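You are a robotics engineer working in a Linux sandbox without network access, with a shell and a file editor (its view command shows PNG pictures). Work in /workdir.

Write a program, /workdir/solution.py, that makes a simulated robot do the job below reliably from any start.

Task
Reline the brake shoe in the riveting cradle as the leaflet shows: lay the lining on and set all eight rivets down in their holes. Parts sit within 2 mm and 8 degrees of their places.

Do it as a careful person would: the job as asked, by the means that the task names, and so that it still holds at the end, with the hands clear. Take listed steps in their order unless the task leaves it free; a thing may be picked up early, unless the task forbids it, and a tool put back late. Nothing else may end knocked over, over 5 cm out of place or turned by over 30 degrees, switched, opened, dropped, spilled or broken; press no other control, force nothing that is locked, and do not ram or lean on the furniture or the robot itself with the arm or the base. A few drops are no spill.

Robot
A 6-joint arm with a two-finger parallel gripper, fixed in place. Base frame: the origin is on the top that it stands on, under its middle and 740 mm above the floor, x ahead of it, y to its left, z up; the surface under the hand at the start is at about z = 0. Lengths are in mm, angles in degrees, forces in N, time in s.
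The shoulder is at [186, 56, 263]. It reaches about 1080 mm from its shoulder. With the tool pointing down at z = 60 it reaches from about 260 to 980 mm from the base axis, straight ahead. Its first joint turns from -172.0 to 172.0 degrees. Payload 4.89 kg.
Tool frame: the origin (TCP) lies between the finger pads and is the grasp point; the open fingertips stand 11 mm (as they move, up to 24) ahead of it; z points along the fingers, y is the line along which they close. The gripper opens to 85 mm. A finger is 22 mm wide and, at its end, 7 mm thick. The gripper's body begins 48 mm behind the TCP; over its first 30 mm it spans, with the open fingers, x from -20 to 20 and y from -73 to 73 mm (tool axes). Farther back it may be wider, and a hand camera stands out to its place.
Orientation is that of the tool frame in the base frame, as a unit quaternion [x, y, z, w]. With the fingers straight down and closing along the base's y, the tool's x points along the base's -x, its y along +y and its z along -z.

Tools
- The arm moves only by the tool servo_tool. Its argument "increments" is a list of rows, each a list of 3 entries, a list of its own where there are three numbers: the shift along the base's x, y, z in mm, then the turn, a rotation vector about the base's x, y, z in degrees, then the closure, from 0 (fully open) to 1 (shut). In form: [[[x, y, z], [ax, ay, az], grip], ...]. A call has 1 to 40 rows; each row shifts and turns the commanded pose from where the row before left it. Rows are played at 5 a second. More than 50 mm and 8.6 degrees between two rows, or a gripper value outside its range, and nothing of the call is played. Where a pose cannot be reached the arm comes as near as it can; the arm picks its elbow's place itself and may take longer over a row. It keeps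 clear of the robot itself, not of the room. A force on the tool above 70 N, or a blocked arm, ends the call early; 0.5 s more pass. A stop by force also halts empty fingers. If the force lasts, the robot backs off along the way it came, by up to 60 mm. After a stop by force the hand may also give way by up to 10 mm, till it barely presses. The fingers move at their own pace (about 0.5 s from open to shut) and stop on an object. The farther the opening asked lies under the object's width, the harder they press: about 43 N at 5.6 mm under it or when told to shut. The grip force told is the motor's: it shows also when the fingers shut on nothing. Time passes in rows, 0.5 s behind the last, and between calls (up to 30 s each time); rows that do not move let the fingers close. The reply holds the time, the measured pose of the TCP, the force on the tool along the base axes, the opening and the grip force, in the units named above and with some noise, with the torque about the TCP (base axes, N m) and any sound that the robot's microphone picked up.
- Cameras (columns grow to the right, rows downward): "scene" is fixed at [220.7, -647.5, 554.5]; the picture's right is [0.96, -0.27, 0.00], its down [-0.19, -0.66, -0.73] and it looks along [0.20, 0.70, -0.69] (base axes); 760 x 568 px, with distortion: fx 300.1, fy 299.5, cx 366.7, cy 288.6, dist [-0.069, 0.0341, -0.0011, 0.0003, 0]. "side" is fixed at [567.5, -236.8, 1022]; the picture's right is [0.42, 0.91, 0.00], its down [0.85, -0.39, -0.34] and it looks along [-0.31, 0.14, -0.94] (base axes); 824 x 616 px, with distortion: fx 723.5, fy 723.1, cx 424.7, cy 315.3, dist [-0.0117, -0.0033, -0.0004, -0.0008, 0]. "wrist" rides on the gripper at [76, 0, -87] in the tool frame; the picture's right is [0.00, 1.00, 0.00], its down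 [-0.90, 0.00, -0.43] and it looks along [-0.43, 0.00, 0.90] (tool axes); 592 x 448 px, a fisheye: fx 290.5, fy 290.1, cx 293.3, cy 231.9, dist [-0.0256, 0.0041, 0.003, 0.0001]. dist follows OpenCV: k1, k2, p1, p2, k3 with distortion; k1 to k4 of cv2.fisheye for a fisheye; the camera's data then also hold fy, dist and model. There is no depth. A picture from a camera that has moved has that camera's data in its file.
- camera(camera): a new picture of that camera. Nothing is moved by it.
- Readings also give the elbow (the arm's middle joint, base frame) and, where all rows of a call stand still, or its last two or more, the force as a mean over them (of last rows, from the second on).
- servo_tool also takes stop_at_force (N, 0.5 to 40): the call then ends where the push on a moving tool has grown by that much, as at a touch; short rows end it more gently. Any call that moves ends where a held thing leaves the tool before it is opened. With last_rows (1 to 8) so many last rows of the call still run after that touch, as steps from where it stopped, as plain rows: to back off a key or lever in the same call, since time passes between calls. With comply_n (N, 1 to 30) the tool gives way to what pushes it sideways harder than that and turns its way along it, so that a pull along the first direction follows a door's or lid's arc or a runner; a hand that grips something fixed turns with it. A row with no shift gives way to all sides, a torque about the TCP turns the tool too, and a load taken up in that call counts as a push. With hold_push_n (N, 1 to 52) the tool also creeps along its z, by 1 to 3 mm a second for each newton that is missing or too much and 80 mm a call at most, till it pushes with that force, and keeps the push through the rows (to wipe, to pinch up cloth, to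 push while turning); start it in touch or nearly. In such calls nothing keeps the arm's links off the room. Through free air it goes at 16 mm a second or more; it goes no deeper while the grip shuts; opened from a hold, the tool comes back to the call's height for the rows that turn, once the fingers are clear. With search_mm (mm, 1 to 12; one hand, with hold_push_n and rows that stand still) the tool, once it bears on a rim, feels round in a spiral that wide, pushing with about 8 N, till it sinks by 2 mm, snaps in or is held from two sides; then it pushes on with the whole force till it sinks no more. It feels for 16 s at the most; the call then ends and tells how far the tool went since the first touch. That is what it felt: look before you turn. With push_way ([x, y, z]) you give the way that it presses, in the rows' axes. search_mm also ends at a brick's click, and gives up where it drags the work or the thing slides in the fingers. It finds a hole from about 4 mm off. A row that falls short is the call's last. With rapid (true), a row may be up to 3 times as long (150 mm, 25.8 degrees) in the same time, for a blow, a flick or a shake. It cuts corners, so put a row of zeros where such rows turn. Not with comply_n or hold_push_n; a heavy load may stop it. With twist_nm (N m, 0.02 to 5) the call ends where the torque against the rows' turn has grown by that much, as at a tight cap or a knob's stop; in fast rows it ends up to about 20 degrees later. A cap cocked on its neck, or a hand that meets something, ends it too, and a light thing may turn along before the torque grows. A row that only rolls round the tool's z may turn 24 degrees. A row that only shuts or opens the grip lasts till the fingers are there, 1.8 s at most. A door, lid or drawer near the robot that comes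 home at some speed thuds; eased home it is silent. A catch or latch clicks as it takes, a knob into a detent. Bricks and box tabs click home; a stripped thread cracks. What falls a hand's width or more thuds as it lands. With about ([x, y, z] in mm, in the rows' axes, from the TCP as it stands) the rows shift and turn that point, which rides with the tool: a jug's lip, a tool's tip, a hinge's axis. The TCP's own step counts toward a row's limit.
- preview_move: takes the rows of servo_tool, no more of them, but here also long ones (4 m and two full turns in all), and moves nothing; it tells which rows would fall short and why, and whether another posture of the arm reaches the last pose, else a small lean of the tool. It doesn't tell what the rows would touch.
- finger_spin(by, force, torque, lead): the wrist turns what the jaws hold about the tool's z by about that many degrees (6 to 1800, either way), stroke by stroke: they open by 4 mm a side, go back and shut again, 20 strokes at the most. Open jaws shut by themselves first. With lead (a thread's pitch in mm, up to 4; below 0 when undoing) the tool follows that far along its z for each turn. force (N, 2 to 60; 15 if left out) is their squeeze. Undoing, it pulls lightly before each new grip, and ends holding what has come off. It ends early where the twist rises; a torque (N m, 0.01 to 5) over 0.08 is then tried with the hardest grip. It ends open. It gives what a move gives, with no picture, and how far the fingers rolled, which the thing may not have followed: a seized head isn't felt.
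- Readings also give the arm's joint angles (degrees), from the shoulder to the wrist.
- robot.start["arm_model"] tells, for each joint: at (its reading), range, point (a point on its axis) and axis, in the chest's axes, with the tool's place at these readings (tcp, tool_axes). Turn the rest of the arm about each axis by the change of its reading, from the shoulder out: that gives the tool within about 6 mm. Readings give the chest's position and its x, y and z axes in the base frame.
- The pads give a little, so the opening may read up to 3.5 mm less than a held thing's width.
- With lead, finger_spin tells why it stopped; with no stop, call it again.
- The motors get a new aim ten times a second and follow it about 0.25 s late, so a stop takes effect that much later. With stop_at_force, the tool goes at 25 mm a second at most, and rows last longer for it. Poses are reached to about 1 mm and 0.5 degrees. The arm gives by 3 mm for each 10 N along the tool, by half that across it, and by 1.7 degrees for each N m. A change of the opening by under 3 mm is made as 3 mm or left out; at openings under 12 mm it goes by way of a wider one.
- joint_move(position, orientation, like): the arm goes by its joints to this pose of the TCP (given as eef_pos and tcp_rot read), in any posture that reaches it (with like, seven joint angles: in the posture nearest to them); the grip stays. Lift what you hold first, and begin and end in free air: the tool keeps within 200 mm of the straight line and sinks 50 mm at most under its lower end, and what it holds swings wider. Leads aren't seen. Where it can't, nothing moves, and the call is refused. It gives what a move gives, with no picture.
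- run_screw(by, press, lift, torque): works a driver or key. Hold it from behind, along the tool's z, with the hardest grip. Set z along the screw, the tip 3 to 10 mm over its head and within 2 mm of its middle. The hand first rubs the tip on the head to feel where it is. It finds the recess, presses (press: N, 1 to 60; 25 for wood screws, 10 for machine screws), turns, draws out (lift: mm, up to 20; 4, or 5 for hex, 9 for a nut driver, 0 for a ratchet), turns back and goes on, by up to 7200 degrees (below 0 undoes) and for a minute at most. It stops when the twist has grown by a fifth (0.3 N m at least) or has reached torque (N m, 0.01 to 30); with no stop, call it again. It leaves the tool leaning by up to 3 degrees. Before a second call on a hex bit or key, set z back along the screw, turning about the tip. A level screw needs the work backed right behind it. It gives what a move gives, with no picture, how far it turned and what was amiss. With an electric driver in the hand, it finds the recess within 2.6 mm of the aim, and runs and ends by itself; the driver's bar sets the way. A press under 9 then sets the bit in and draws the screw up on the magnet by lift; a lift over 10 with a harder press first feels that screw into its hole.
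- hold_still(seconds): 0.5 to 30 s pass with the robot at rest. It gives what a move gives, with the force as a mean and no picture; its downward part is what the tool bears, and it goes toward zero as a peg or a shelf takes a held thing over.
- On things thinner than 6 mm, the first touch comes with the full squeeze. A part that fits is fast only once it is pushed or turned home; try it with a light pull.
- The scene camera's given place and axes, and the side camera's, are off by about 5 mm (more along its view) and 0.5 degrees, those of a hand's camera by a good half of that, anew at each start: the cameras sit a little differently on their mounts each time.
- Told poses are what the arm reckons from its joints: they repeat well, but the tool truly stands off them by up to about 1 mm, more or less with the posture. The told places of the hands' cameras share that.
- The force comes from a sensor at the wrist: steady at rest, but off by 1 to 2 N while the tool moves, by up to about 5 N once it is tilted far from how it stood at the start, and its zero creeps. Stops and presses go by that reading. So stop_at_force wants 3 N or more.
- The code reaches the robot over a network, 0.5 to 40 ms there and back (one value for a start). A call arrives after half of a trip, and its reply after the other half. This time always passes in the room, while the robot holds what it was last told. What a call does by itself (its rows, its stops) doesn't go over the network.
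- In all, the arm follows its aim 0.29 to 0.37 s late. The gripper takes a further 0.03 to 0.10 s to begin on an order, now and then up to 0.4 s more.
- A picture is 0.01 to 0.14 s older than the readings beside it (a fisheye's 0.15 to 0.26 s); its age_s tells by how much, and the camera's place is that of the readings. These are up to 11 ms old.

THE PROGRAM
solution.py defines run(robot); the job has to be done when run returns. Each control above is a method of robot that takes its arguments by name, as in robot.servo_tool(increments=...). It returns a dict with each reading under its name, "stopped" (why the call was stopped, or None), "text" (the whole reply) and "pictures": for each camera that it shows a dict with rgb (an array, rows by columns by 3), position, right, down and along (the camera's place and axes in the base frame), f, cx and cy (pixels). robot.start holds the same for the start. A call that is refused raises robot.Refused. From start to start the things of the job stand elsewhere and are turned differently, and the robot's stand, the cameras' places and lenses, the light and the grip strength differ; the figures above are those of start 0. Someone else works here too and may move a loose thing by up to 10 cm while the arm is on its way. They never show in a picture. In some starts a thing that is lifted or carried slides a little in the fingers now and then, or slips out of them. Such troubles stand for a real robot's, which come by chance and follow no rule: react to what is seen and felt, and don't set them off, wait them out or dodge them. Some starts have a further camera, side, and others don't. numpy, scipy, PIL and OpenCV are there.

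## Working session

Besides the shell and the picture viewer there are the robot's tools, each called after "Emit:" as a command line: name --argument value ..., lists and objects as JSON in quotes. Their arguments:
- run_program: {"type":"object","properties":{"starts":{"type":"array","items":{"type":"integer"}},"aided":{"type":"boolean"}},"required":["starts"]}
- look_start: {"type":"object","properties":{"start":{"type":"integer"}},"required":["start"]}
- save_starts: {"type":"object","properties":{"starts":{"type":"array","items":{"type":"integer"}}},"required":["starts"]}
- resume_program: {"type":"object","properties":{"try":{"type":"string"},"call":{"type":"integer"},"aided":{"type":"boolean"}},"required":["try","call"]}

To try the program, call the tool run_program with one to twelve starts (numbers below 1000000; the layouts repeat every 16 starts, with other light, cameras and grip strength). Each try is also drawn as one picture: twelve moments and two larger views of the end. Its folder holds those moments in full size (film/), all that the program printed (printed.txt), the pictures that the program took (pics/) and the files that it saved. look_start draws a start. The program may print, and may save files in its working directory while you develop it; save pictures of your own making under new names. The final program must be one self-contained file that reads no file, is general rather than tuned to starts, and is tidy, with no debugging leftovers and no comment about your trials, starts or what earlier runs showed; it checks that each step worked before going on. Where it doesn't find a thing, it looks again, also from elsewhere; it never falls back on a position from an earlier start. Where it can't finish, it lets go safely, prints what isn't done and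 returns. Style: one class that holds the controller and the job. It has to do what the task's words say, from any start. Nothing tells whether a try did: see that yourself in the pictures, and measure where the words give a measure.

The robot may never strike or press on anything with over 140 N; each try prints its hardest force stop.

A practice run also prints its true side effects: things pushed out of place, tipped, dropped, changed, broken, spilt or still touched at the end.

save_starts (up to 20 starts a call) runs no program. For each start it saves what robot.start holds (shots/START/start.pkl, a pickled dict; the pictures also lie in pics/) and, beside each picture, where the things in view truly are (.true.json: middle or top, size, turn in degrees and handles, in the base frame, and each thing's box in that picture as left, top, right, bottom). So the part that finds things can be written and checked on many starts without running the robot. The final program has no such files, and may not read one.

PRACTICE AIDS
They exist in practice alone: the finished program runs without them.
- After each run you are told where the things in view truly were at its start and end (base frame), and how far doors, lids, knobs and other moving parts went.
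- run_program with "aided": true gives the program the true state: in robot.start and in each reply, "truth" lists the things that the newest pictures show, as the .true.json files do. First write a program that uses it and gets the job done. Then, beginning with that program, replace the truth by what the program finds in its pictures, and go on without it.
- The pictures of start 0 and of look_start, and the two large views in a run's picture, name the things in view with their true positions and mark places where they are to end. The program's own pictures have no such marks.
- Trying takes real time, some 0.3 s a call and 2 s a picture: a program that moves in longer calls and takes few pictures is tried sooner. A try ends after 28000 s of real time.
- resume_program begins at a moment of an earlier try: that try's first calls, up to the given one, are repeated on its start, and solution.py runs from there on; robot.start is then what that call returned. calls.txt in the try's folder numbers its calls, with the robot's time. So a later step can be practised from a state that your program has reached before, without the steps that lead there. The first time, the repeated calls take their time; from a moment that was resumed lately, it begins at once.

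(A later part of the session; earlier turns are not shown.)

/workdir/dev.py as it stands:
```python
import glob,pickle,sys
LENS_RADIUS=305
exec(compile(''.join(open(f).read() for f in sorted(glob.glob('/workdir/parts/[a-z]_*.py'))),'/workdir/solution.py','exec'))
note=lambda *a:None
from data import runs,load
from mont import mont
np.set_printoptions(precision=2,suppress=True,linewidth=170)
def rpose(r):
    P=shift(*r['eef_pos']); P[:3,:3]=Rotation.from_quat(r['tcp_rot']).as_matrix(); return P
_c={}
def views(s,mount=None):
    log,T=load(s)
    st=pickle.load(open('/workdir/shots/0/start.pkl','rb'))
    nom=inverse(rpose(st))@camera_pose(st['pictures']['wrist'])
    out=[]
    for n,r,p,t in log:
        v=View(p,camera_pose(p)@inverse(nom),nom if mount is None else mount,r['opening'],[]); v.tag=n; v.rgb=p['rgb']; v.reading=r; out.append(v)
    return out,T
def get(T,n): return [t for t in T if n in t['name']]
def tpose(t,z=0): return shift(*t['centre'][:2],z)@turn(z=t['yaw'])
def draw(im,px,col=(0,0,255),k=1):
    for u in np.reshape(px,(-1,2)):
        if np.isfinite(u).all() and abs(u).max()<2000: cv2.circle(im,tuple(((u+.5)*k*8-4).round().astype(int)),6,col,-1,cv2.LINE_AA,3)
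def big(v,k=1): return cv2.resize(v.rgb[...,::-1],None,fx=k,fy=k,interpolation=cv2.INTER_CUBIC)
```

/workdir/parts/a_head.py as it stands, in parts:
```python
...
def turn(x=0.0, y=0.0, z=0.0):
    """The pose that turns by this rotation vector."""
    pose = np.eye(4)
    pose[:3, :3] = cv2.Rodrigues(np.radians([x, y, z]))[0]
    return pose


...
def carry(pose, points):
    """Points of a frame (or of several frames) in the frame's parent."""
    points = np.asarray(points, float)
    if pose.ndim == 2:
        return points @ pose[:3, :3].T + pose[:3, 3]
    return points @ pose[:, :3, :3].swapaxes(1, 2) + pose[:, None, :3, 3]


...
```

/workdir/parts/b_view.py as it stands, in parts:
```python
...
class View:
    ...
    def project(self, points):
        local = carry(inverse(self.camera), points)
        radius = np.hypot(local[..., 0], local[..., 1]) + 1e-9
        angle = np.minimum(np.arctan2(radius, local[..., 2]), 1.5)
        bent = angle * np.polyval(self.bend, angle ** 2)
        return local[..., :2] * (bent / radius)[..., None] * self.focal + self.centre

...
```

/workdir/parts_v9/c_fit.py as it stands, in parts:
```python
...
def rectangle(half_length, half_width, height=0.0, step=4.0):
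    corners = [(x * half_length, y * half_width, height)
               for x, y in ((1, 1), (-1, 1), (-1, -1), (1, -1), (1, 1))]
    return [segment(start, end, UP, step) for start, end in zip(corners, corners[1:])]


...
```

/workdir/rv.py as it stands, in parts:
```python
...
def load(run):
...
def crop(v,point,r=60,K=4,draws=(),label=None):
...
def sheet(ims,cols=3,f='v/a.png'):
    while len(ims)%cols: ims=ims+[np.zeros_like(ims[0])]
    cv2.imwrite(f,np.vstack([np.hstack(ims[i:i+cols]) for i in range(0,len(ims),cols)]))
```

```bash
cd /workdir; grep -H "TROUBLE\|stock\|blind\|SHOVED" runs/044_start[467]/notes.txt | cut -c10-150; echo; grep -v "true slide\| load \| match \|stopped:\|push [1-5]\|board \|leaflet\|back off" runs/044_start0/notes.txt | sed -n 18,140p | cut -c1-170
```

```text
start4/notes.txt:274s c165 #33 TROUBLE the arm fell short of its aim
start4/notes.txt:275s c166 #33 TROUBLE the arm fell short of its aim
start4/notes.txt:286s c176 #36 stock 0.95 9.11 0.88
start4/notes.txt:343s c210 #44 TROUBLE the arm finds no free way
start4/notes.txt:345s c211 #44 TROUBLE the arm finds no free way
start4/notes.txt:364s c221 #46 TROUBLE a rivet had to be put down again
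start4/notes.txt:414s c255 #51 TROUBLE a rivet does not go into its hole
start4/notes.txt:426s c265 #54 stock 0.98 1.64 0.10
start6/notes.txt:117s c68 #16 TROUBLE a rivet is not as it was seen
start6/notes.txt:180s c112 #26 TROUBLE a rivet is not as it was seen
start6/notes.txt:309s c189 #41 TROUBLE the arm fell short of its aim
start6/notes.txt:310s c190 #41 TROUBLE the arm fell short of its aim
start6/notes.txt:334s c202 #44 stock 0.93 10.02 1.41
start6/notes.txt:394s c242 #49 TROUBLE a rivet does not go into its hole
start6/notes.txt:404s c252 #52 stock 0.96 0.26 0.04
start7/notes.txt:286s c163 #33 SHOVED 6 25 12.63

111s c66 #15 pick [252.4 -377.2 33.0] cost 6.35 lean 0.00 hold 0.00 [-81.4 31.6 103.0 -45.4 -90.0 -61.4] False 25.00
122s c74 #17 held 0.64 [0.1 0.1 0.2] [0.4 2.6 -0.0] cost 2.61 lean 9.15 [-35.0 2.6 133.0 -39.3 -97.7 -60.0]
122s c74 #17 set 0 depth 16.00 lining [-0.1 0.0 0.0]
126s c76 #17 push 0 left 0.01
129s c79 #18 seat 0 seated (0.61 1.00 1.00 0.00)
138s c81 #18 pick [225.9 -29.8 21.0] cost 16.21 lean 10.00 hold 10.00 [-42.2 12.8 141.2 -30.8 -98.8 118.2] False 25.00
149s c89 #20 held 0.60 [0.1 0.0 0.1] [0.6 0.6 0.1] cost 10.42 lean 19.10 [-21.1 9.7 126.6 -38.7 -108.4 78.5]
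149s c89 #20 set 1 depth 15.00 lining [0.0 0.8 -0.1]
153s c91 #20 push 0 left 0.09
156s c94 #21 seat 1 seated (0.43 1.00 1.00 0.00)
161s c96 #21 pick [397.2 -188.0 21.0] cost 2.98 lean 0.00 hold 0.00 [-49.4 29.0 110.2 -40.7 -90.0 110.6] False 25.00
171s c104 #23 held 0.70 [-0.1 -0.0 -0.0] [-0.5 2.6 0.0] cost 2.10 lean 8.86 [-61.2 11.3 127.3 -49.2 -85.9 113.9]
171s c104 #23 set 2 depth 16.00 lining [0.3 0.1 -0.3]
174s c106 #23 push 0 left 6.10
180s c111 #24 seat 2 seated (0.62 1.00 1.00 0.00)
185s c113 #24 pick [282.3 -229.1 33.0] cost 2.78 lean 0.00 hold 0.00 [-70.7 20.8 121.7 -37.6 -90.0 59.3] False 25.00
195s c121 #26 held 0.60 [0.1 0.1 0.1] [0.1 1.0 0.0] cost 2.03 lean 8.86 [-55.2 14.7 122.7 -50.1 -85.1 59.8]
195s c121 #26 set 3 depth 16.00 lining [0.1 0.2 -0.3]
198s c123 #26 push 0 left -0.26
202s c126 #27 seat 3 seated (0.60 1.00 1.00 0.00)
205s c128 #27 pick [348.7 -304.9 33.0] cost 6.72 lean 0.00 hold 0.00 [-65.2 31.2 103.7 -45.1 -90.0 74.8] False 25.00
217s c136 #29 held 0.69 [0.2 0.2 0.2] [4.1 0.8 0.0] cost 6.56 lean 27.25 [1.3 15.7 129.4 -35.9 -117.2 66.8]
217s c136 #29 set 4 depth 16.00 lining [-0.7 1.1 -0.4]
220s c138 #29 push 0 left 0.78
224s c141 #30 seat 4 seated (0.59 1.00 1.00 0.00)
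231s c143 #30 pick [167.8 -300.7 21.0] cost 7.22 lean 0.00 hold 0.00 [-95.1 22.3 122.0 -35.7 -90.0 84.9] False 25.00
242s c150 #31 TROUBLE a part slipped out of the fingers
253s c159 #34 rivets ()
258s c161 #34 pick [349.2 -350.6 33.0] cost 6.72 lean 0.00 hold 0.00 [-67.6 34.8 97.1 -48.0 -90.0 102.4] False 25.00
270s c169 #36 held 0.62 [0.3 -0.0 0.3] [0.0 1.7 0.0] cost 6.60 lean 27.25 [1.1 18.8 124.6 -37.5 -117.2 66.6]
270s c169 #36 set 5 depth 16.00 lining [-0.8 1.0 -0.1]
274s c171 #36 push 0 left 0.45
277s c174 #37 seat 5 seated (0.59 1.00 1.00 0.00)
287s c178 #37 TROUBLE the arm fell short of its aim
288s c179 #37 TROUBLE the arm fell short of its aim
290s c180 #37 flip
311s c191 #40 stock 0.94 8.95 0.78
319s c193 #40 pick [427.7 -420.3 33.0] cost 7.89 lean 0.00 hold 0.00 [-62.7 25.8 113.2 139.0 90.0 67.3] False 25.00
329s c201 #42 held 0.63 [-0.0 -0.1 0.0] [-0.3 2.3 0.0] cost 5.88 lean 26.95 [-73.0 0.1 137.9 112.2 82.1 56.3]
329s c201 #42 set 6 depth 16.00 lining [-1.0 -1.6 -0.2]
333s c203 #42 push 0 left 0.13
336s c206 #43 seat 6 seated (0.60 1.00 0.78 0.00)
356s c227 #50 rivets ((0.69 (461 -202 8) 0.20))
370s c236 #53 rivets ((0.79 (460 -202 8) 0.20))
370s c236 #53 TROUBLE a rivet lies where the fingers cannot take it
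395s c245 #56 rivets ((0.76 (460 -202 8) 0.20))
395s c245 #56 TROUBLE a rivet lies where the fingers cannot take it
423s c254 #59 rivets ((0.71 (460 -202 8) 0.20))
423s c254 #59 TROUBLE a rivet lies where the fingers cannot take it
451s c263 #62 rivets ((0.76 (459 -202 8) 0.20))
451s c263 #62 TROUBLE a rivet lies where the fingers cannot take it
475s c269 #64 flip
489s c274 #65 rivets ((0.67 (459 -202 8) 0.20))
489s c274 #65 TROUBLE a rivet lies where the fingers cannot take it
515s c283 #68 rivets ((0.77 (458 -202 8) 0.20))
515s c283 #68 TROUBLE a rivet lies where the fingers cannot take it
540s c292 #71 rivets ((0.79 (459 -202 8) 0.20))
540s c292 #71 TROUBLE a rivet lies where the fingers cannot take it
566s c301 #74 rivets ((0.65 (458 -203 8) 0.20))
566s c301 #74 TROUBLE a rivet lies where the fingers cannot take it
590s c310 #77 rivets ((0.72 (458 -202 8) 0.20))
590s c310 #77 TROUBLE a rivet lies where the fingers cannot take it
612s c319 #80 rivets ((0.70 (458 -202 8) 0.20))
612s c319 #80 TROUBLE a rivet lies where the fingers cannot take it
633s c328 #83 rivets ((0.76 (459 -203 8) 0.20))
633s c328 #83 TROUBLE a rivet lies where the fingers cannot take it
666s c337 #86 rivets ((0.80 (459 -202 8) 0.20))
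666s c337 #86 TROUBLE a rivet lies where the fingers cannot take it
689s c343 #88 flip
702s c348 #89 rivets ((0.82 (459 -202 8) 0.20))
702s c348 #89 TROUBLE a rivet lies where the fingers cannot take it
728s c357 #92 rivets ((0.81 (459 -202 8) 0.20))
728s c357 #92 TROUBLE a rivet lies where the fingers cannot take it
753s c366 #95 rivets ((0.75 (460 -203 8) 0.20))
753s c366 #95 TROUBLE a rivet lies where the fingers cannot take it
779s c375 #98 rivets ((0.76 (459 -202 8) 0.20))
779s c375 #98 TROUBLE a rivet lies where the fingers cannot take it
806s c384 #101 rivets ((0.75 (459 -202 8) 0.20))
806s c384 #101 TROUBLE a rivet lies where the fingers cannot take it
834s c393 #104 rivets ((0.68 (460 -202 8) 0.20))
834s c393 #104 TROUBLE a rivet lies where the fingers cannot take it
855s c402 #107 rivets ((0.71 (460 -202 8) 0.20))
855s c402 #107 TROUBLE a rivet lies where the fingers cannot take it
882s c411 #110 rivets ((0.76 (459 -202 8) 0.20))
882s c411 #110 TROUBLE a rivet lies where the fingers cannot take it
902s c417 #112 flip
916s c422 #113 rivets ((0.79 (458 -202 8) 0.20))
916s c422 #113 TROUBLE a rivet lies where the fingers cannot take it
948s c431 #116 rivets ((0.83 (460 -203 8) 0.20))
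948s c431 #116 TROUBLE a rivet lies where the fingers cannot take it
971s c437 #118 flip
983s c442 #119 rivets ((0.80 (459 -202 8) 0.20))
983s c442 #119 TROUBLE a rivet lies where the fingers cannot take it
1010s c451 #122 rivets ((0.82 (459 -203 8) 0.20))
1010s c451 #122 TROUBLE a rivet lies where the fingers cannot take it
1036s c460 #125 rivets ((0.74 (460 -203 8) 0.20))
1036s c460 #125 TROUBLE a rivet lies where the fingers cannot take it
1058s c469 #128 rivets ((0.78 (460 -203 8) 0.20))
1058s c469 #128 TROUBLE a rivet lies where the fingers cannot take it
1084s c478 #131 rivets ((0.74 (461 -203 8) 0.20))
1084s c478 #131 TROUBLE a rivet lies where the fingers cannot take it
1106s c487 #134 rivets ((0.76 (460 -203 8) 0.20))
1106s c487 #134 TROUBLE a rivet lies where the fingers cannot take it
1131s c496 #137 rivets ((0.73 (461 -203 8) 0.20))
1131s c496 #137 TROUBLE a rivet lies where the fingers cannot take it
1154s c505 #140 rivets ((0.77 (460 -203 8) 0.20))
1154s c505 #140 TROUBLE a rivet lies where the fingers cannot take it
1182s c514 #143 rivets ((0.78 (459 -202 8) 0.20))
1182s c514 #143 TROUBLE a rivet lies where the fingers cannot take it
1204s c520 #145 flip
1218s c525 #146 rivets ((0.71 (461 -202 8) 0.20))
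1218s c525 #146 flip
1246s c529 #146 pick [460.6 -202.2 8.4] cost 105.20 lean 0.00 hold 77.50 [-43.7 18.3 133.4 151.6 90.0 -41.4] True 30.00
1259s c537 #148 held 0.41 [1.4 -0.2 1.4] [-5.8 -0.3 -0.3] cost 26.16 lean 0.51 [20.1 5.7 153.1 158.6 90.5 16.3]
1261s c540 #149 held 0.43 [-0.1 -0.1 -0.0] [-0.4 -0.1 -0.4] cost 26.35 lean 6.32 [24.7 7.2 149.8 154.5 95.8 21.4]
1261s c540 #149 aside [282.5 223.5 38.6] 6.68 0.22
1268s c544 #149 TROUBLE a rivet had to be put down again
1271s c547 #150 cpu 547.08
```

```bash
cd /workdir; cat > /tmp/x.py <<'E'
import sys; sys.path.insert(0,'/workdir')
from rv import *
V,m=load('044_start0')
print(m['leaflet'],[b[0][:3,3] for b in m['boards']])
ims=[]
for i in (52,53,146,147):
    v=V[i]; L=m['leaflet']
    d=[(v.project(carry(L,np.array([(x,0,0) for x in np.arange(-210,211,5.)]))),(0,0,255)),
       (v.project(carry(L@turn(x=2.5-30),np.array([(x,-3,z) for x in (-210,-180,-150,-120,120,150,180,210) for z in np.arange(0,100,5.)]))),(255,0,0)),
       (v.project(carry(m['boards'][0][0],np.concatenate(rectangle(100,100,12))[:,0])),(0,160,0))]
    ims.append(crop(v,(460,-202,8),r=80,K=3,draws=d,label=i))
sheet(ims,2)
print([t for t in V[53].truth if 'rivet' in t['name'] and t['tilt']>60 or 'leaflet' in t['name']])
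E
python3 /tmp/x.py
```

```text
[[ -0.05   1.     0.   471.09]
 [ -1.    -0.05   0.   -55.65]
 [  0.     0.     1.     0.  ]
 [  0.     0.     0.     1.  ]] [array([ 344.21, -327.64,    0.  ]), array([306.94, 210.46,   0.  ])]
[{'name': 'brass rivet', 'centre': [463.0, -192.0, 6.0], 'size': [16.0, 16.0, 21.0], 'yaw': 178.0, 'tilt': 77, 'foot_top_z': [-7.0, 19.0]}, {'name': 'relining leaflet', 'centre': [571.0, -56.0, 133.0], 'size': [420.0, 193.0, 265.0], 'yaw': -92.0, 'tilt': 0, 'foot_top_z': [0.0, 265.0]}]
```

View /workdir/v/a.png

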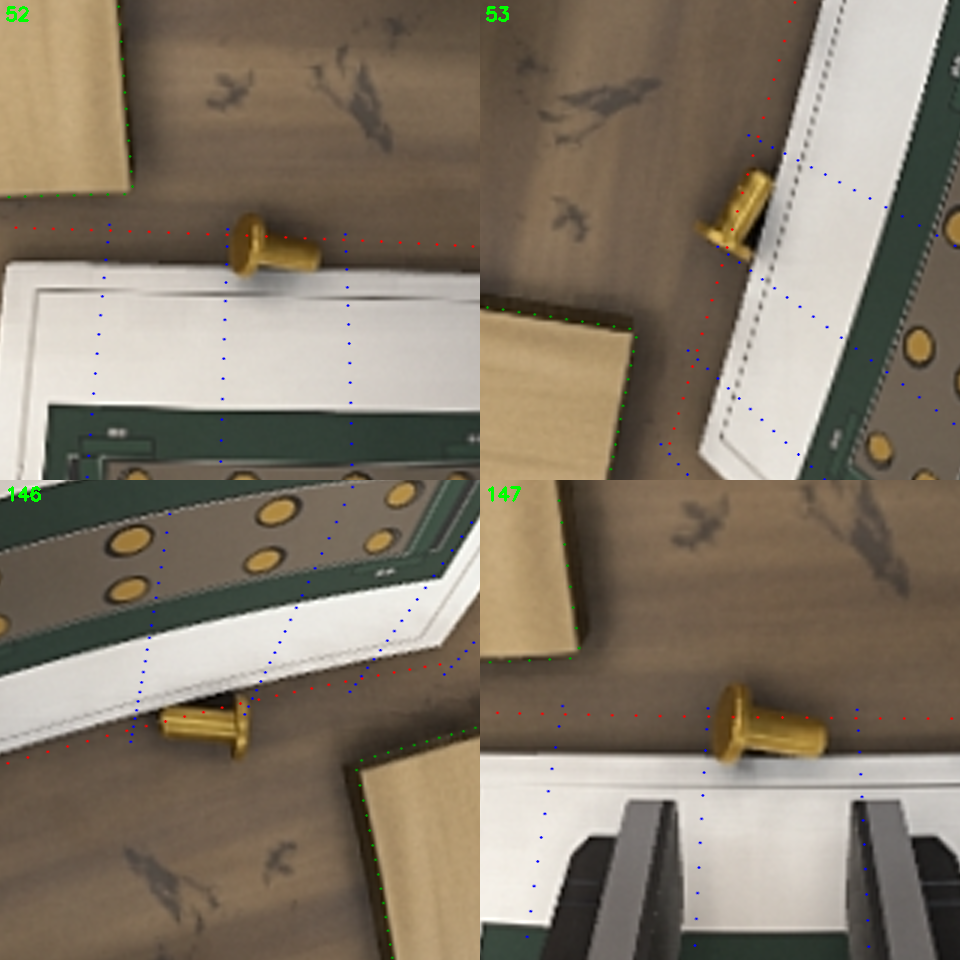

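```bash
cd /workdir && wc -l parts/*.py && cat parts/a_head.py parts/b_view.py parts/c_fit.py
```

```text
  257 parts/a_head.py
  103 parts/b_view.py
  171 parts/c_fit.py
  175 parts/d_models.py
  198 parts/e_rivets.py
   85 parts/f_grips.py
  260 parts/m_motion.py
  230 parts/n_look.py
  460 parts/o_job.py
 1939 total
"""Reline a brake shoe: lay the lining on the shoe, then set the four inner and four outer rivets.

Lengths are in mm, angles in degrees, forces in N. A pose is a 4 x 4 matrix in the base frame.
The frames of the cradle and the lining have x along the arch and their origin at its crown;
a rivet's frame has its origin on top of the head and z pointing away from the shank.
"""
from contextlib import suppress
from copy import copy
from dataclasses import dataclass
from functools import cache, partial
from itertools import cycle, pairwise, product

import cv2
import numpy as np
from scipy import ndimage
from scipy.spatial.transform import Rotation

# The parts.
SHOE_RADIUS, SHOE_CROWN, SHOE_HALF_WIDTH, SHOE_BORE = 165.0, 98.0, 29.0, 4.3
LINING_RADIUS, LINING_THICK, LINING_HALF_WIDTH, LINING_HALF_ARC = 176.0, 11.0, 28.0, 32.3
LINING_RISE, COUNTERBORE = 40.0, 8.4
HOLES = [(angle, side) for angle in (-9.0, 9.0, -27.1, 27.1) for side in (-15.8, 15.8)]
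HEAD_RADIUS, HEAD_THICK, SHANK_RADIUS, RIVET_LENGTH = 8.0, 3.0, 4.0, 21.0
LYING_TILT, LYING_HEIGHT, SEAT_DEPTH = 77.5, 8.4, 4.4
BOARD_TOP, RIVET_BOARD_HALF, LINING_BOARD_HALF = 12.0, (100.0, 100.0), (110.0, 100.0)
BUSH_RADIUS, BUSH_TOP = 13.0, 20.0
BUSHES = [(x, y) for x in (-69, -23, 23, 69) for y in (-50, 5)]
CRADLE_BASE = (125.0, 55.0, 15.0)
CHEEK, END_STOP = ((72.0, 108.0), (29.0, 39.0), 85.5), ((94.5, 108.0), 81.0)
LEAFLET_HALF, LEAFLET_LEAN = (210.0, 153.0), 30.0

# The robot.
FULL_OPENING, PAD_HALF_WIDTH = 85.0, 11.0
SHOULDER = np.array([60.0, 0.0, 263.0])
UPPER_ARM, FOREARM, ARM_OFFSET, WRIST_LINK, HAND_LENGTH = 425.0, 392.0, 134.0, 100.0, 242.0
JOINT_LOW = np.array([-165.0, -90.0, 10.0, -60.0, -157.0, -170.0])
JOINT_HIGH = np.array([165.0, 105.0, 157.5, 225.0, 157.0, 170.0])
WRIST_FLIP = np.array([[-8.0, 128.0, 120.0, 90.0], [8.0, 120.0, -52.0, -90.0]])
POST = np.array([-88.0, -170.0])
WRIST_RADIUS, UNKNOWN_HEIGHT = 72.0, 280.0
UP = np.array([0.0, 0.0, 1.0])

# The pictures.
LENS_RADIUS, EDGE_SLOPE = 305.0, 6.0
CLEAR_RIVET, FAIR_RIVET, DUBIOUS_RIVET, LEAST_RIVET = 0.75, 0.6, 0.45, 0.33
SEARCH_PLACES = [(60, 0), (-60, 0), *product((240, 400, 80, -80, -240, -400), (-105, 75))]
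BEST_SIGHT = np.array([-0.2, 0.0, 0.98])

# The handling.
LINING_OPENING, PICK_OPENING, RELEASE_OPENING, SET_DEPTH = 74.0, 25.0, 22.0, 16.0
CARRY_HEIGHT, LOOK_BACK, GRAZE = 36.0, 55.0, 5.0
LINING_WIDTHS, RIVET_WIDTHS = (52.0, 59.0), (2.0, 24.0)
LINING_PLAY = (4.0, 4.0, 3.0, 2.5, 2.0, 2.0)
PECKS = 1.3 * np.array([(0, 0), (-1, 0), (-0.5, -0.87), (0.5, -0.87),
                        (1, 0), (0.5, 0.87), (-0.5, 0.87)])


class Trouble(Exception):
    """A step could not be done."""


# ---------------------------------------------------------------- geometry

def shift(x=0.0, y=0.0, z=0.0):
    pose = np.eye(4)
    pose[:3, 3] = x, y, z
    return pose


def turn(x=0.0, y=0.0, z=0.0):
    """The pose that turns by this rotation vector."""
    pose = np.eye(4)
    pose[:3, :3] = cv2.Rodrigues(np.radians([x, y, z]))[0]
    return pose


def nudge(six):
    return shift(*six[:3]) @ turn(*six[3:6])


def inverse(pose):
    return np.linalg.inv(pose)


def carry(pose, points):
    """Points of a frame (or of several frames) in the frame's parent."""
    points = np.asarray(points, float)
    if pose.ndim == 2:
        return points @ pose[:3, :3].T + pose[:3, 3]
    return points @ pose[:, :3, :3].swapaxes(1, 2) + pose[:, None, :3, 3]


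def unit(vectors):
    return vectors / (np.linalg.norm(vectors, axis=-1, keepdims=True) + 1e-12)


def heading(vector):
    return float(np.degrees(np.arctan2(vector[1], vector[0])))


def wrap(angle, period=360.0):
    return (angle + period / 2) % period - period / 2


def difference(start, end):
    """The shift and the rotation vector, in the parent's axes, from one pose to another."""
    spin = Rotation.from_matrix(end[:3, :3] @ start[:3, :3].T).as_rotvec(degrees=True)
    return end[:3, 3] - start[:3, 3], spin


def between(start, end, step=10.0, step_angle=4.0):
    """Poses on the straight way from start to end, without start."""
    move, spin = difference(start, end)
    count = int(max(1, np.ceil(np.linalg.norm(move) / step),
                    np.ceil(np.linalg.norm(spin) / step_angle)))
    part = np.arange(1, count + 1)[:, None] / count
    poses = np.tile(start, (count, 1, 1))
    poses[:, :3, :3] = Rotation.from_rotvec(part * spin, degrees=True).as_matrix() @ start[:3, :3]
    poses[:, :3, 3] += part * move
    return poses


def hand_pose(point, yaw, lean=0.0):
    """Fingers down; the camera stands out towards -x at yaw 0, and a lean raises it."""
    return shift(*point) @ turn(z=yaw) @ turn(y=180.0 + lean)


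def on_arch(radius, angle, side=0.0):
    """The frame on an arch's surface at this angle from its crown, z pointing outward."""
    return shift(z=-radius) @ turn(y=angle) @ shift(y=side, z=radius)


def solid(pose, half, rounding=0.0):
    """An obstacle: a box, its upright edges pushed out and rounded by so much."""
    return inverse(pose), np.array(half, float), rounding


def solid_distance(points, obstacle):
    to_local, half, rounding = obstacle
    over = np.abs(carry(to_local, points)) - half
    flat = (np.hypot(np.maximum(over[..., 0], 0), np.maximum(over[..., 1], 0))
            + np.minimum(over[..., :2].max(-1), 0) - rounding)
    return (np.hypot(np.maximum(flat, 0), np.maximum(over[..., 2], 0))
            + np.minimum(np.maximum(flat, over[..., 2]), 0))


def hidden(point, eyes, obstacles):
    """For each eye, whether one of the obstacles stands between it and a point."""
    rays = point + unit(eyes - point)[..., None, :] * np.arange(20, 150, 5)[:, None]
    gaps = [solid_distance(rays, obstacle).min(-1) for obstacle in obstacles]
    return np.min([np.ones(rays.shape[:-2]), *gaps], 0) < 0


# ---------------------------------------------------------------- the arm's build

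def fingertip(opening):
    """How far the fingertips stand ahead of the TCP."""
    return float(np.sqrt(57.5 ** 2 - (opening / 2 - 5.6) ** 2) - 33.0)


def hand_spheres(opening):
    """Fingers, links, body and camera as spheres (x, y, z, radius) in the tool frame."""
    gap, tip = opening / 2, fingertip(opening)
    half = [(x, y, z, 0) for x in (-11, 0, 11) for y in (gap, gap + 7.5) for z in (tip, tip - 10)]
    half += [(x, gap + 13, tip - back, 1) for x in (-9, 9) for back in (13, 25, 37)]
    links = ((gap + 8, tip - 45), (gap + 26, tip - 51), (gap / 2 + 42, tip / 2 - 60),
             (58, -68), (50, -85))
    half += [(x, y, z, 10) for x in (-10, 10) for y, z in links]
    half += [(-46, 12, z, 11) for z in (-89, -112)]
    middle = [(0, 0, -70, 24), (52, 0, -105, 14), (83, 0, -100, 32), (0, 0, -242, 55)]
    middle += [(0, 0, z, 43) for z in (-95, -125, -160, -200)]
    return np.array(half + [(x, -y, z, r) for x, y, z, r in half] + middle, float)


def arm_axes(first_joint):
    """The direction in which the arm reaches out, and its shoulder's axis."""
    cos, sin = np.cos(first_joint), np.sin(first_joint)
    return np.stack([cos, sin, 0 * cos], -1), np.stack([-sin, cos, 0 * cos], -1)


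def joints_of(poses, flipped):
    """Joint angles for these tool poses; a flipped wrist lets the hand come nearer the robot."""
    side = -1 if flipped else 1
    along = poses[:, :3, 2]
    wrist = poses[:, :3, 3] - HAND_LENGTH * along - SHOULDER
    reach = np.maximum(np.hypot(wrist[:, 0], wrist[:, 1]), ARM_OFFSET)
    first = np.arctan2(wrist[:, 1], wrist[:, 0]) - np.arcsin(ARM_OFFSET / reach)
    outward, axis = arm_axes(first)
    link = side * unit(np.cross(along, axis))
    end = wrist - WRIST_LINK * link
    out, height = (end * outward).sum(1), end[:, 2]
    elbow = np.arccos(np.clip((out ** 2 + height ** 2 - UPPER_ARM ** 2 - FOREARM ** 2)
                              / (2 * UPPER_ARM * FOREARM), -1, 1))
    second = np.arctan2(out, height) - np.arctan2(FOREARM * np.sin(elbow),
                                                  UPPER_ARM + FOREARM * np.cos(elbow))
    fourth = second + elbow + np.arctan2(link[:, 2], (link * outward).sum(1))
    fourth = (fourth + np.pi / 2) % (2 * np.pi) - np.pi / 2
    fifth = side * np.arccos(np.clip((along * axis).sum(1), -1, 1))
    sixth = np.arctan2((poses[:, :3, 1] * link).sum(1), -(poses[:, :3, 0] * link).sum(1))
    return np.degrees(np.stack([first, second, elbow, fourth, fifth, sixth], 1))


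def arm_of(joints):
    """Tool poses, and the places of the elbow and wrist housings, for these joint angles."""
    first, second, elbow, fourth, fifth, sixth = np.radians(joints).T[..., None]
    outward, axis = arm_axes(first[:, 0])
    knee = SHOULDER + UPPER_ARM * (np.sin(second) * outward + np.cos(second) * UP)
    end = knee + FOREARM * (np.sin(second + elbow) * outward + np.cos(second + elbow) * UP)
    pitch = fourth - second - elbow
    link = np.cos(pitch) * outward + np.sin(pitch) * UP
    along = np.cos(fifth) * axis + np.sin(fifth) * np.cross(axis, link)
    across = np.cross(link, along)
    poses = np.tile(np.eye(4), (len(joints), 1, 1))
    poses[:, :3, 0] = np.sin(sixth) * across - np.cos(sixth) * link
    poses[:, :3, 1] = np.cos(sixth) * across + np.sin(sixth) * link
    poses[:, :3, 2] = along
    poses[:, :3, 3] = end + ARM_OFFSET * axis + WRIST_LINK * link + HAND_LENGTH * along
    elbows = np.stack([knee + offset * axis for offset in (0, 70, 140)], 1)
    wrists = np.stack([end + offset * axis for offset in (0, 67, 134)], 1)
    return poses, elbows, wrists, axis


def body_room(joints, spheres):
    """For each posture, the room (in mm, roughly) left to the joints' ends and the robot's body."""
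    poses, elbows, _, axis = arm_of(joints)
    points = carry(poses, spheres[:, :3])
    offset = points - SHOULDER
    along = (offset * axis[:, None]).sum(-1)
    radial = np.linalg.norm(offset - along[..., None] * axis[:, None], axis=-1)
    housing = np.hypot(np.maximum(along - 205, 0), np.maximum(radial - 62, 0)) - 27
    column = np.hypot(offset[..., 0], offset[..., 1]) - 88
    plate = solid_distance(points, solid(shift(10, -40, 85), (140, 170, 15))) - 5
    bulk = np.where(spheres[:, 3] > 20, spheres[:, 3] - 12, spheres[:, 3])
    hand = np.minimum(np.minimum(housing, column) - bulk, plate - spheres[:, 3]).min(1)
    post = np.linalg.norm(elbows[..., :2] - POST, axis=-1).min(1) - 110
    ends = 5 * np.minimum(joints - JOINT_LOW, JOINT_HIGH - joints).min(1)
    return np.minimum(np.minimum(hand, post), ends)


def sweep(start, end, fineness=1):
    """Postures on the joints' straight way from start to end, none too far for a row."""
    steps = [difference(*pair) for pair in pairwise(arm_of(np.linspace(start, end, 11))[0])]
    need = max(max(np.linalg.norm(move) / 38, np.linalg.norm(spin) / 7.2) for move, spin in steps)
    return np.linspace(start, end, int(10 * need * fineness) + 2)[1:]


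def perches(joints):
    """A posture itself, and postures above it through which the arm can leave or approach it."""
    pose, flipped = arm_of(joints[None])[0][0], joints[4] < 0
    way = unit(pose[:2, 3] - SHOULDER[:2])
    raised = [shift(*out * way, up) @ pose for up, out in ((45, 0), (90, 0), (90, 30))]
    upright = [hand_pose((*(SHOULDER[:2] + reach * way), height), 0.0) for height, reach in (
        (110, 330), (170, 300), (210, 330), (260, 330), (200, 380), (330, 350), (380, 420))]
    postures = joints_of(np.array(raised + upright), flipped)
    postures[len(raised):, 5] = joints[5]
    reared = [joints - (0, angle, 0, 0, 0, 0) for angle in (10, 20)]
    return [tuple(posture) for posture in (joints, *postures, *reared)]


# ---------------------------------------------------------------- pictures

def camera_pose(picture):
    """Where the camera is said to be: x to the right, y down and z along its view."""
    pose = shift(*picture["position"])
    axes = np.array([picture["right"], picture["down"], picture["along"]], float).T
    pose[:3, :3] = Rotation.from_matrix(axes).as_matrix()
    return pose


class View:
    """A picture of the hand's fisheye camera, with the hand's pose and the camera's mount.

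    The screens are obstacles that hide what lies behind them.
    """

    def __init__(self, picture, hand, mount, opening, screens):
        self.hand, self.mount, self.opening, self.screens = hand, mount, opening, screens
        self.focal = np.array([picture["f"], picture["fy"]])
        self.centre = np.array([picture["cx"], picture["cy"]])
        self.bend = np.r_[picture["dist"][3::-1], 1.0]
        rgb = picture["rgb"].astype(np.float32)
        self.colour = cv2.GaussianBlur(np.sqrt(255 * rgb), (0, 0), 0.7)
        dx, dy = np.gradient(self.colour, axis=(1, 0))
        self.tensor = np.stack([(a * b).sum(2) for a, b in ((dx, dx), (dx, dy), (dy, dy))], 2)
        red, green, blue = np.log(cv2.GaussianBlur(rgb, (0, 0), 0.9) + 6).transpose(2, 0, 1)
        self.layers = {"blue": blue, "green": green, "red": red - green, "yellow": green - blue,
                       "paper": 3 * blue - 2 * red, "wood": red - blue + green / 2,
                       "brass": self.brass(red, green, blue)}
        bright = (green > 5.35) | (green - blue > 0.7)
        self.layers["shine"] = np.maximum(self.layers["brass"], bright)
        self.lens = self.lens_mask(rgb.shape[:2])
        self.remount(mount)

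    def remount(self, mount):
        self.mount = mount
        self.free = self.lens * (1 - self.hand_mask(self.lens.shape))

    @property
    def camera(self):
        return self.hand @ self.mount

    def project(self, points):
        local = carry(inverse(self.camera), points)
        radius = np.hypot(local[..., 0], local[..., 1]) + 1e-9
        angle = np.minimum(np.arctan2(radius, local[..., 2]), 1.5)
        bent = angle * np.polyval(self.bend, angle ** 2)
        return local[..., :2] * (bent / radius)[..., None] * self.focal + self.centre

    def brass(self, red, green, blue):
        """From 0 to 1 on spots that are yellower than the wood around and not brown, or glare."""
        def ground(layer):
            return cv2.medianBlur(np.clip(layer * 200, 0, 255).astype(np.uint8), size) / 200
        size = 2 * int(3 * HEAD_RADIUS * self.focal[0] / max(self.camera[2, 3] - 20, 130)) + 1
        yellow = green - blue
        gold = (yellow - np.maximum(ground(yellow), 0.22) - 0.04) / 0.2
        gold = np.minimum(gold, (0.6 * yellow - 0.04 - (red - green)) / 0.08)
        glare = np.minimum((blue - 4.4 - ground(blue - 4.4)) / 0.25, (0.28 - yellow) / 0.1)
        glare = 0.7 * np.minimum(glare, 1) * (green > 5.35) * (ground(yellow) > 0.12)
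        brass = np.clip(np.maximum(gold, glare), 0, 1).astype(np.float32)
        return cv2.morphologyEx(brass, cv2.MORPH_CLOSE, np.ones((3, 3)))

    def dark_spots(self):
        """High on spots that are darker than their surroundings and as large as a counterbore."""
        disc = cv2.getStructuringElement(cv2.MORPH_ELLIPSE, (31, 31))
        spots = np.tanh(cv2.morphologyEx(self.layers["green"], cv2.MORPH_BLACKHAT, disc) / 0.3)
        near, far = (cv2.GaussianBlur(spots, (0, 0), blur) for blur in (4, 10))
        return (near - far) * self.free

    def lens_mask(self, shape):
        rows, columns = np.indices(shape)
        mask = np.hypot(columns - self.centre[0], rows - self.centre[1]) < LENS_RADIUS
        mask[:3], mask[-3:], mask[:, :3], mask[:, -3:] = False, False, False, False
        return mask.astype(np.float32)

    def hand_mask(self, shape):
        mask = np.zeros(shape, np.float32)
        gap, tip = self.opening / 2, fingertip(self.opening)
        for side in (-1, 1):
            pad = [(x, gap + y, tip - z) for x in (-11, 11) for y in (-0.5, 8) for z in (0, 39)]
            back = [(x, gap + y, tip - z) for x in (-9, 9) for y in (0, 14) for z in (12, 39)]
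            links = [(x, y, z) for x in (-20, 20) for y, z in (
                (gap, tip - 39), (gap + 30, tip - 42), (gap / 2 + 54, tip / 2 - 58), (8, -55))]
            body = [(x, y, z) for x in (-20, 24) for y in (0, 70) for z in (-48, -75)]
            for part in (pad, back, links, body):
                pixels = self.project(carry(self.hand, np.array(part) * (1, side, 1)))
                cv2.fillConvexPoly(mask, cv2.convexHull(pixels.round().astype(np.int32)), 1)
        return cv2.dilate(mask, np.ones((5, 5)))

    @staticmethod
    def sample(image, pixels):
        """The image's values at pixels given in any shape; zero outside it."""
        count, depth = pixels.size // 2, image.shape[2:]
        table = np.zeros((count // 256 + 1, 256, 2), np.float32)
        table.reshape(-1)[:pixels.size] = pixels.ravel()
        values = cv2.remap(image, table, None, cv2.INTER_LINEAR)
        return values.reshape(-1, *depth)[:count].reshape(pixels.shape[:-1] + depth)

    def sees(self, point):
        around = self.sample(self.free, self.project(point + ring(10, count=4)))
        return around.min() > 0.5 and not hidden(point, self.camera[:3, 3], self.screens)


# ---------------------------------------------------------------- outlines and their fitting
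# An outline is a function of the eye's place that gives the visible edges' points and directions.

def curve(points, facing):
    """Edge elements (point, direction, normal of the face that they bound) along a polyline."""
    points = np.asarray(points, float)
    middles, ways = (points[1:] + points[:-1]) / 2, unit(points[1:] - points[:-1])
    return np.stack([middles, ways, np.broadcast_to(facing, middles.shape)], 1)


def segment(start, end, facing=UP, step=4.0):
    count = int(max(2, np.linalg.norm(np.subtract(end, start)) / step))
    return curve(np.linspace(start, end, count + 1), facing)


def ring(radius, height=0.0, count=24):
    angles = np.linspace(0, 2 * np.pi, count + 1)
    return np.stack([radius * np.cos(angles), radius * np.sin(angles), 0 * angles + height], 1)


def mirrored(curves):
    """The curves and their mirror images in x and in y."""
    elements = np.concatenate(curves)
    return [elements * (x, y, 1) for x in (-1, 1) for y in (-1, 1)]


def rigid_outline(curves, slant=0.3):
    points, ways, facing = np.concatenate(curves).swapaxes(0, 1)

    def outline(eye):
        shown = (unit(eye - points) * facing).sum(1) > slant
        return points[shown], ways[shown]
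    return outline


def edge_pixels(view, outline, poses):
    """For poses that lie close together: the edges' pixels and their normals there."""
    points, ways = outline(carry(inverse(poses[0]), view.camera[:3, 3]))
    pixels = view.project(carry(poses, points))
    along = unit(view.project(carry(poses, points + 0.2 * ways)) - pixels)
    return pixels, along[..., ::-1] * (1, -1)


def edge_strength(view, pixels, normals):
    """How clearly the picture has an edge of this direction there, from 0 to 1."""
    xx, xy, yy = np.moveaxis(view.sample(view.tensor, pixels), -1, 0)
    across = xx * normals[..., 0] ** 2 + yy * normals[..., 1] ** 2 + 2 * xy * normals.prod(-1)
    excess = np.sqrt(np.abs(across)) - np.sqrt(np.abs(xx + yy - across))
    return np.tanh(np.maximum(excess, 0) / EDGE_SLOPE)


def nearest_edges(view, pixels, normals, reach):
    """The way to the best edge along each normal, and that edge's slope."""
    steps = np.arange(-reach - 1, reach + 1.1, 0.5)
    profile = view.sample(view.colour, pixels[:, None] + normals[:, None] * steps[:, None])
    slope = np.linalg.norm(profile[:, 2:] - profile[:, :-2], axis=2)
    before, here, after, steps = slope[:, :-2], slope[:, 1:-1], slope[:, 2:], steps[2:-2]
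    peaks = here * ((here >= before) & (here > after))
    best = np.arange(len(pixels)), (np.sqrt(peaks) * np.exp(-(steps / reach) ** 2)).argmax(1)
    fine = (before - after)[best] / np.minimum((before - 2 * here + after)[best], -1e-6)
    return steps[best[1]] + 0.25 * np.clip(fine, -1, 1), peaks[best]


def evidence(sights, poses):
    """For poses that lie close together: how much of their outlines the views show as edges."""
    total = np.zeros(len(poses))
    for view, outline in sights:
        pixels, normals = edge_pixels(view, outline, poses)
        total += (edge_strength(view, pixels, normals) * view.sample(view.free, pixels)).sum(1)
    return total


def best_nudge(sights, pose, spans, step):
    """The pose whose outlines match best, on a grid of shifts along and turns about its axes."""
    axes = [step * np.array(sorted(range(-int(span / step), int(span / step) + 1), key=abs))
            for span in spans]
    turns = [turn(*spin) for spin in product(*axes[3:])]
    poses = np.array([pose @ shift(*move) @ spin for move in product(*axes[:3]) for spin in turns])
    return poses[evidence(sights, poses).argmax()]


def fit(sights, pose, spread, reaches=(4, 3, 2, 1.5, 1.5)):
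    """Move a model till its outlines lie on the edges of the views; sights pairs the two.

    spread tells how far the pose may be off along and about its own axes. Gives the pose and
    the share of the visible outline that lies on an edge.
    """
    spread = np.array(spread, float)
    change, support = np.zeros(6), 0.0
    for reach in reaches if sights else ():
        poses = np.array([pose @ nudge(spread * change + 0.01 * step)
                          for step in np.vstack([np.zeros(6), np.eye(6)])])
        slopes, offsets, strengths = [], [], []
        for view, outline in sights:
            pixels, normals = edge_pixels(view, outline, poses)
            shown = view.sample(view.free, pixels[0]) > 0.5
            pixels, normals = pixels[:, shown], normals[0, shown]
            slopes.append(((pixels[1:] - pixels[0]) * normals).sum(2).T * spread / 0.01)
            offset, strength = nearest_edges(view, pixels[0], normals, reach)
            offsets.append(offset)
            strengths.append(np.tanh(strength / EDGE_SLOPE))
        slopes, offsets, strengths = map(np.concatenate, (slopes, offsets, strengths))
        if len(offsets) < 8:
            return pose, 0.0
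        step = np.zeros(6)
        for _ in range(6):
            weights = strengths / (1 + ((slopes @ step - offsets) / (reach / 3)) ** 2)
            weighted = slopes.T * weights
            step = np.linalg.solve(weighted @ slopes + np.eye(6), weighted @ offsets - change)
        change += step
        support = float(np.mean(strengths * (np.abs(slopes @ step - offsets) < 0.8)))
    return pose @ nudge(spread * change), support


def top_down(views, layer, grid, height):
    """A layer of the views as seen from above on a level plane; NaN where none sees it."""
    points = np.dstack([grid, np.full(grid.shape[:2], height)])
    total, weights = np.zeros((2, *grid.shape[:2]))
    for view in views:
        pixels = view.project(points)
        steepness = unit(view.camera[:3, 3] - points)[..., 2]
        weight = (view.sample(view.free, pixels) > 0.99) * steepness ** 6
        total += weight * view.sample(view.layers[layer], pixels)
        weights += weight
    return total / np.where(weights > 0.01, weights, np.nan)


def border(curves, gap):
    """Pairs of places to the left and to the right of curves that lie flat."""
    points, ways, _ = np.concatenate(curves).swapaxes(0, 1)
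    left = gap * np.cross(UP, ways)
    return np.stack([points + left, points - left], 1)[..., :2]


def rectangle(half_length, half_width, height=0.0, step=4.0):
    corners = [(x * half_length, y * half_width, height)
               for x, y in ((1, 1), (-1, 1), (-1, -1), (1, -1), (1, 1))]
    return [segment(start, end, UP, step) for start, end in zip(corners, corners[1:])]


def locate(views, pattern, centre, reach, period=180, taken=(), cell=4.0):
    """Search the bench for a pattern; gives its level pose and how well it matches, up to 1.

    Each part of a pattern is (layer, height, pairs of places, by how much the first is higher).
    Places near the taken poses are passed over.
    """
    margin = int(max(np.linalg.norm(part[2], axis=-1).max() for part in pattern) / cell) + 2
    inner = int(reach / cell)
    steps = cell * np.arange(-inner - margin, inner + margin + 1)
    grid = np.dstack(np.meshgrid(steps, steps, indexing="ij")) + centre[:2]
    maps = [(top_down(views, layer, grid, height) / contrast).astype(np.float32)
            for layer, height, _, contrast in pattern]
    size, best = 2 * inner + 1, (np.eye(4), -1.0)
    places = grid[margin:-margin, margin:-margin]
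    vacant = np.prod([np.linalg.norm(places - pose[:2, 3], axis=2) > 150 for pose in taken], 0)
    for yaw in range(0, period, 3):
        scores = []
        for image, (_, _, pairs, _) in zip(maps, pattern):
            cells = (pairs @ turn(z=yaw)[:2, :2].T / cell).round().astype(int) + margin
            total = np.zeros((size, size), np.float32)
            for (a, b), (c, d) in cells:
                contrast = image[a:a + size, b:b + size] - image[c:c + size, d:d + size]
                total += cv2.patchNaNs(np.clip(contrast, -1, 1), 0)
            scores.append(total / len(cells))
        score = np.mean(scores, 0) * vacant
        row, column = np.unravel_index(score.argmax(), score.shape)
        if score[row, column] > best[1]:
            best = shift(*places[row, column]) @ turn(z=yaw), score[row, column]
    return best
```

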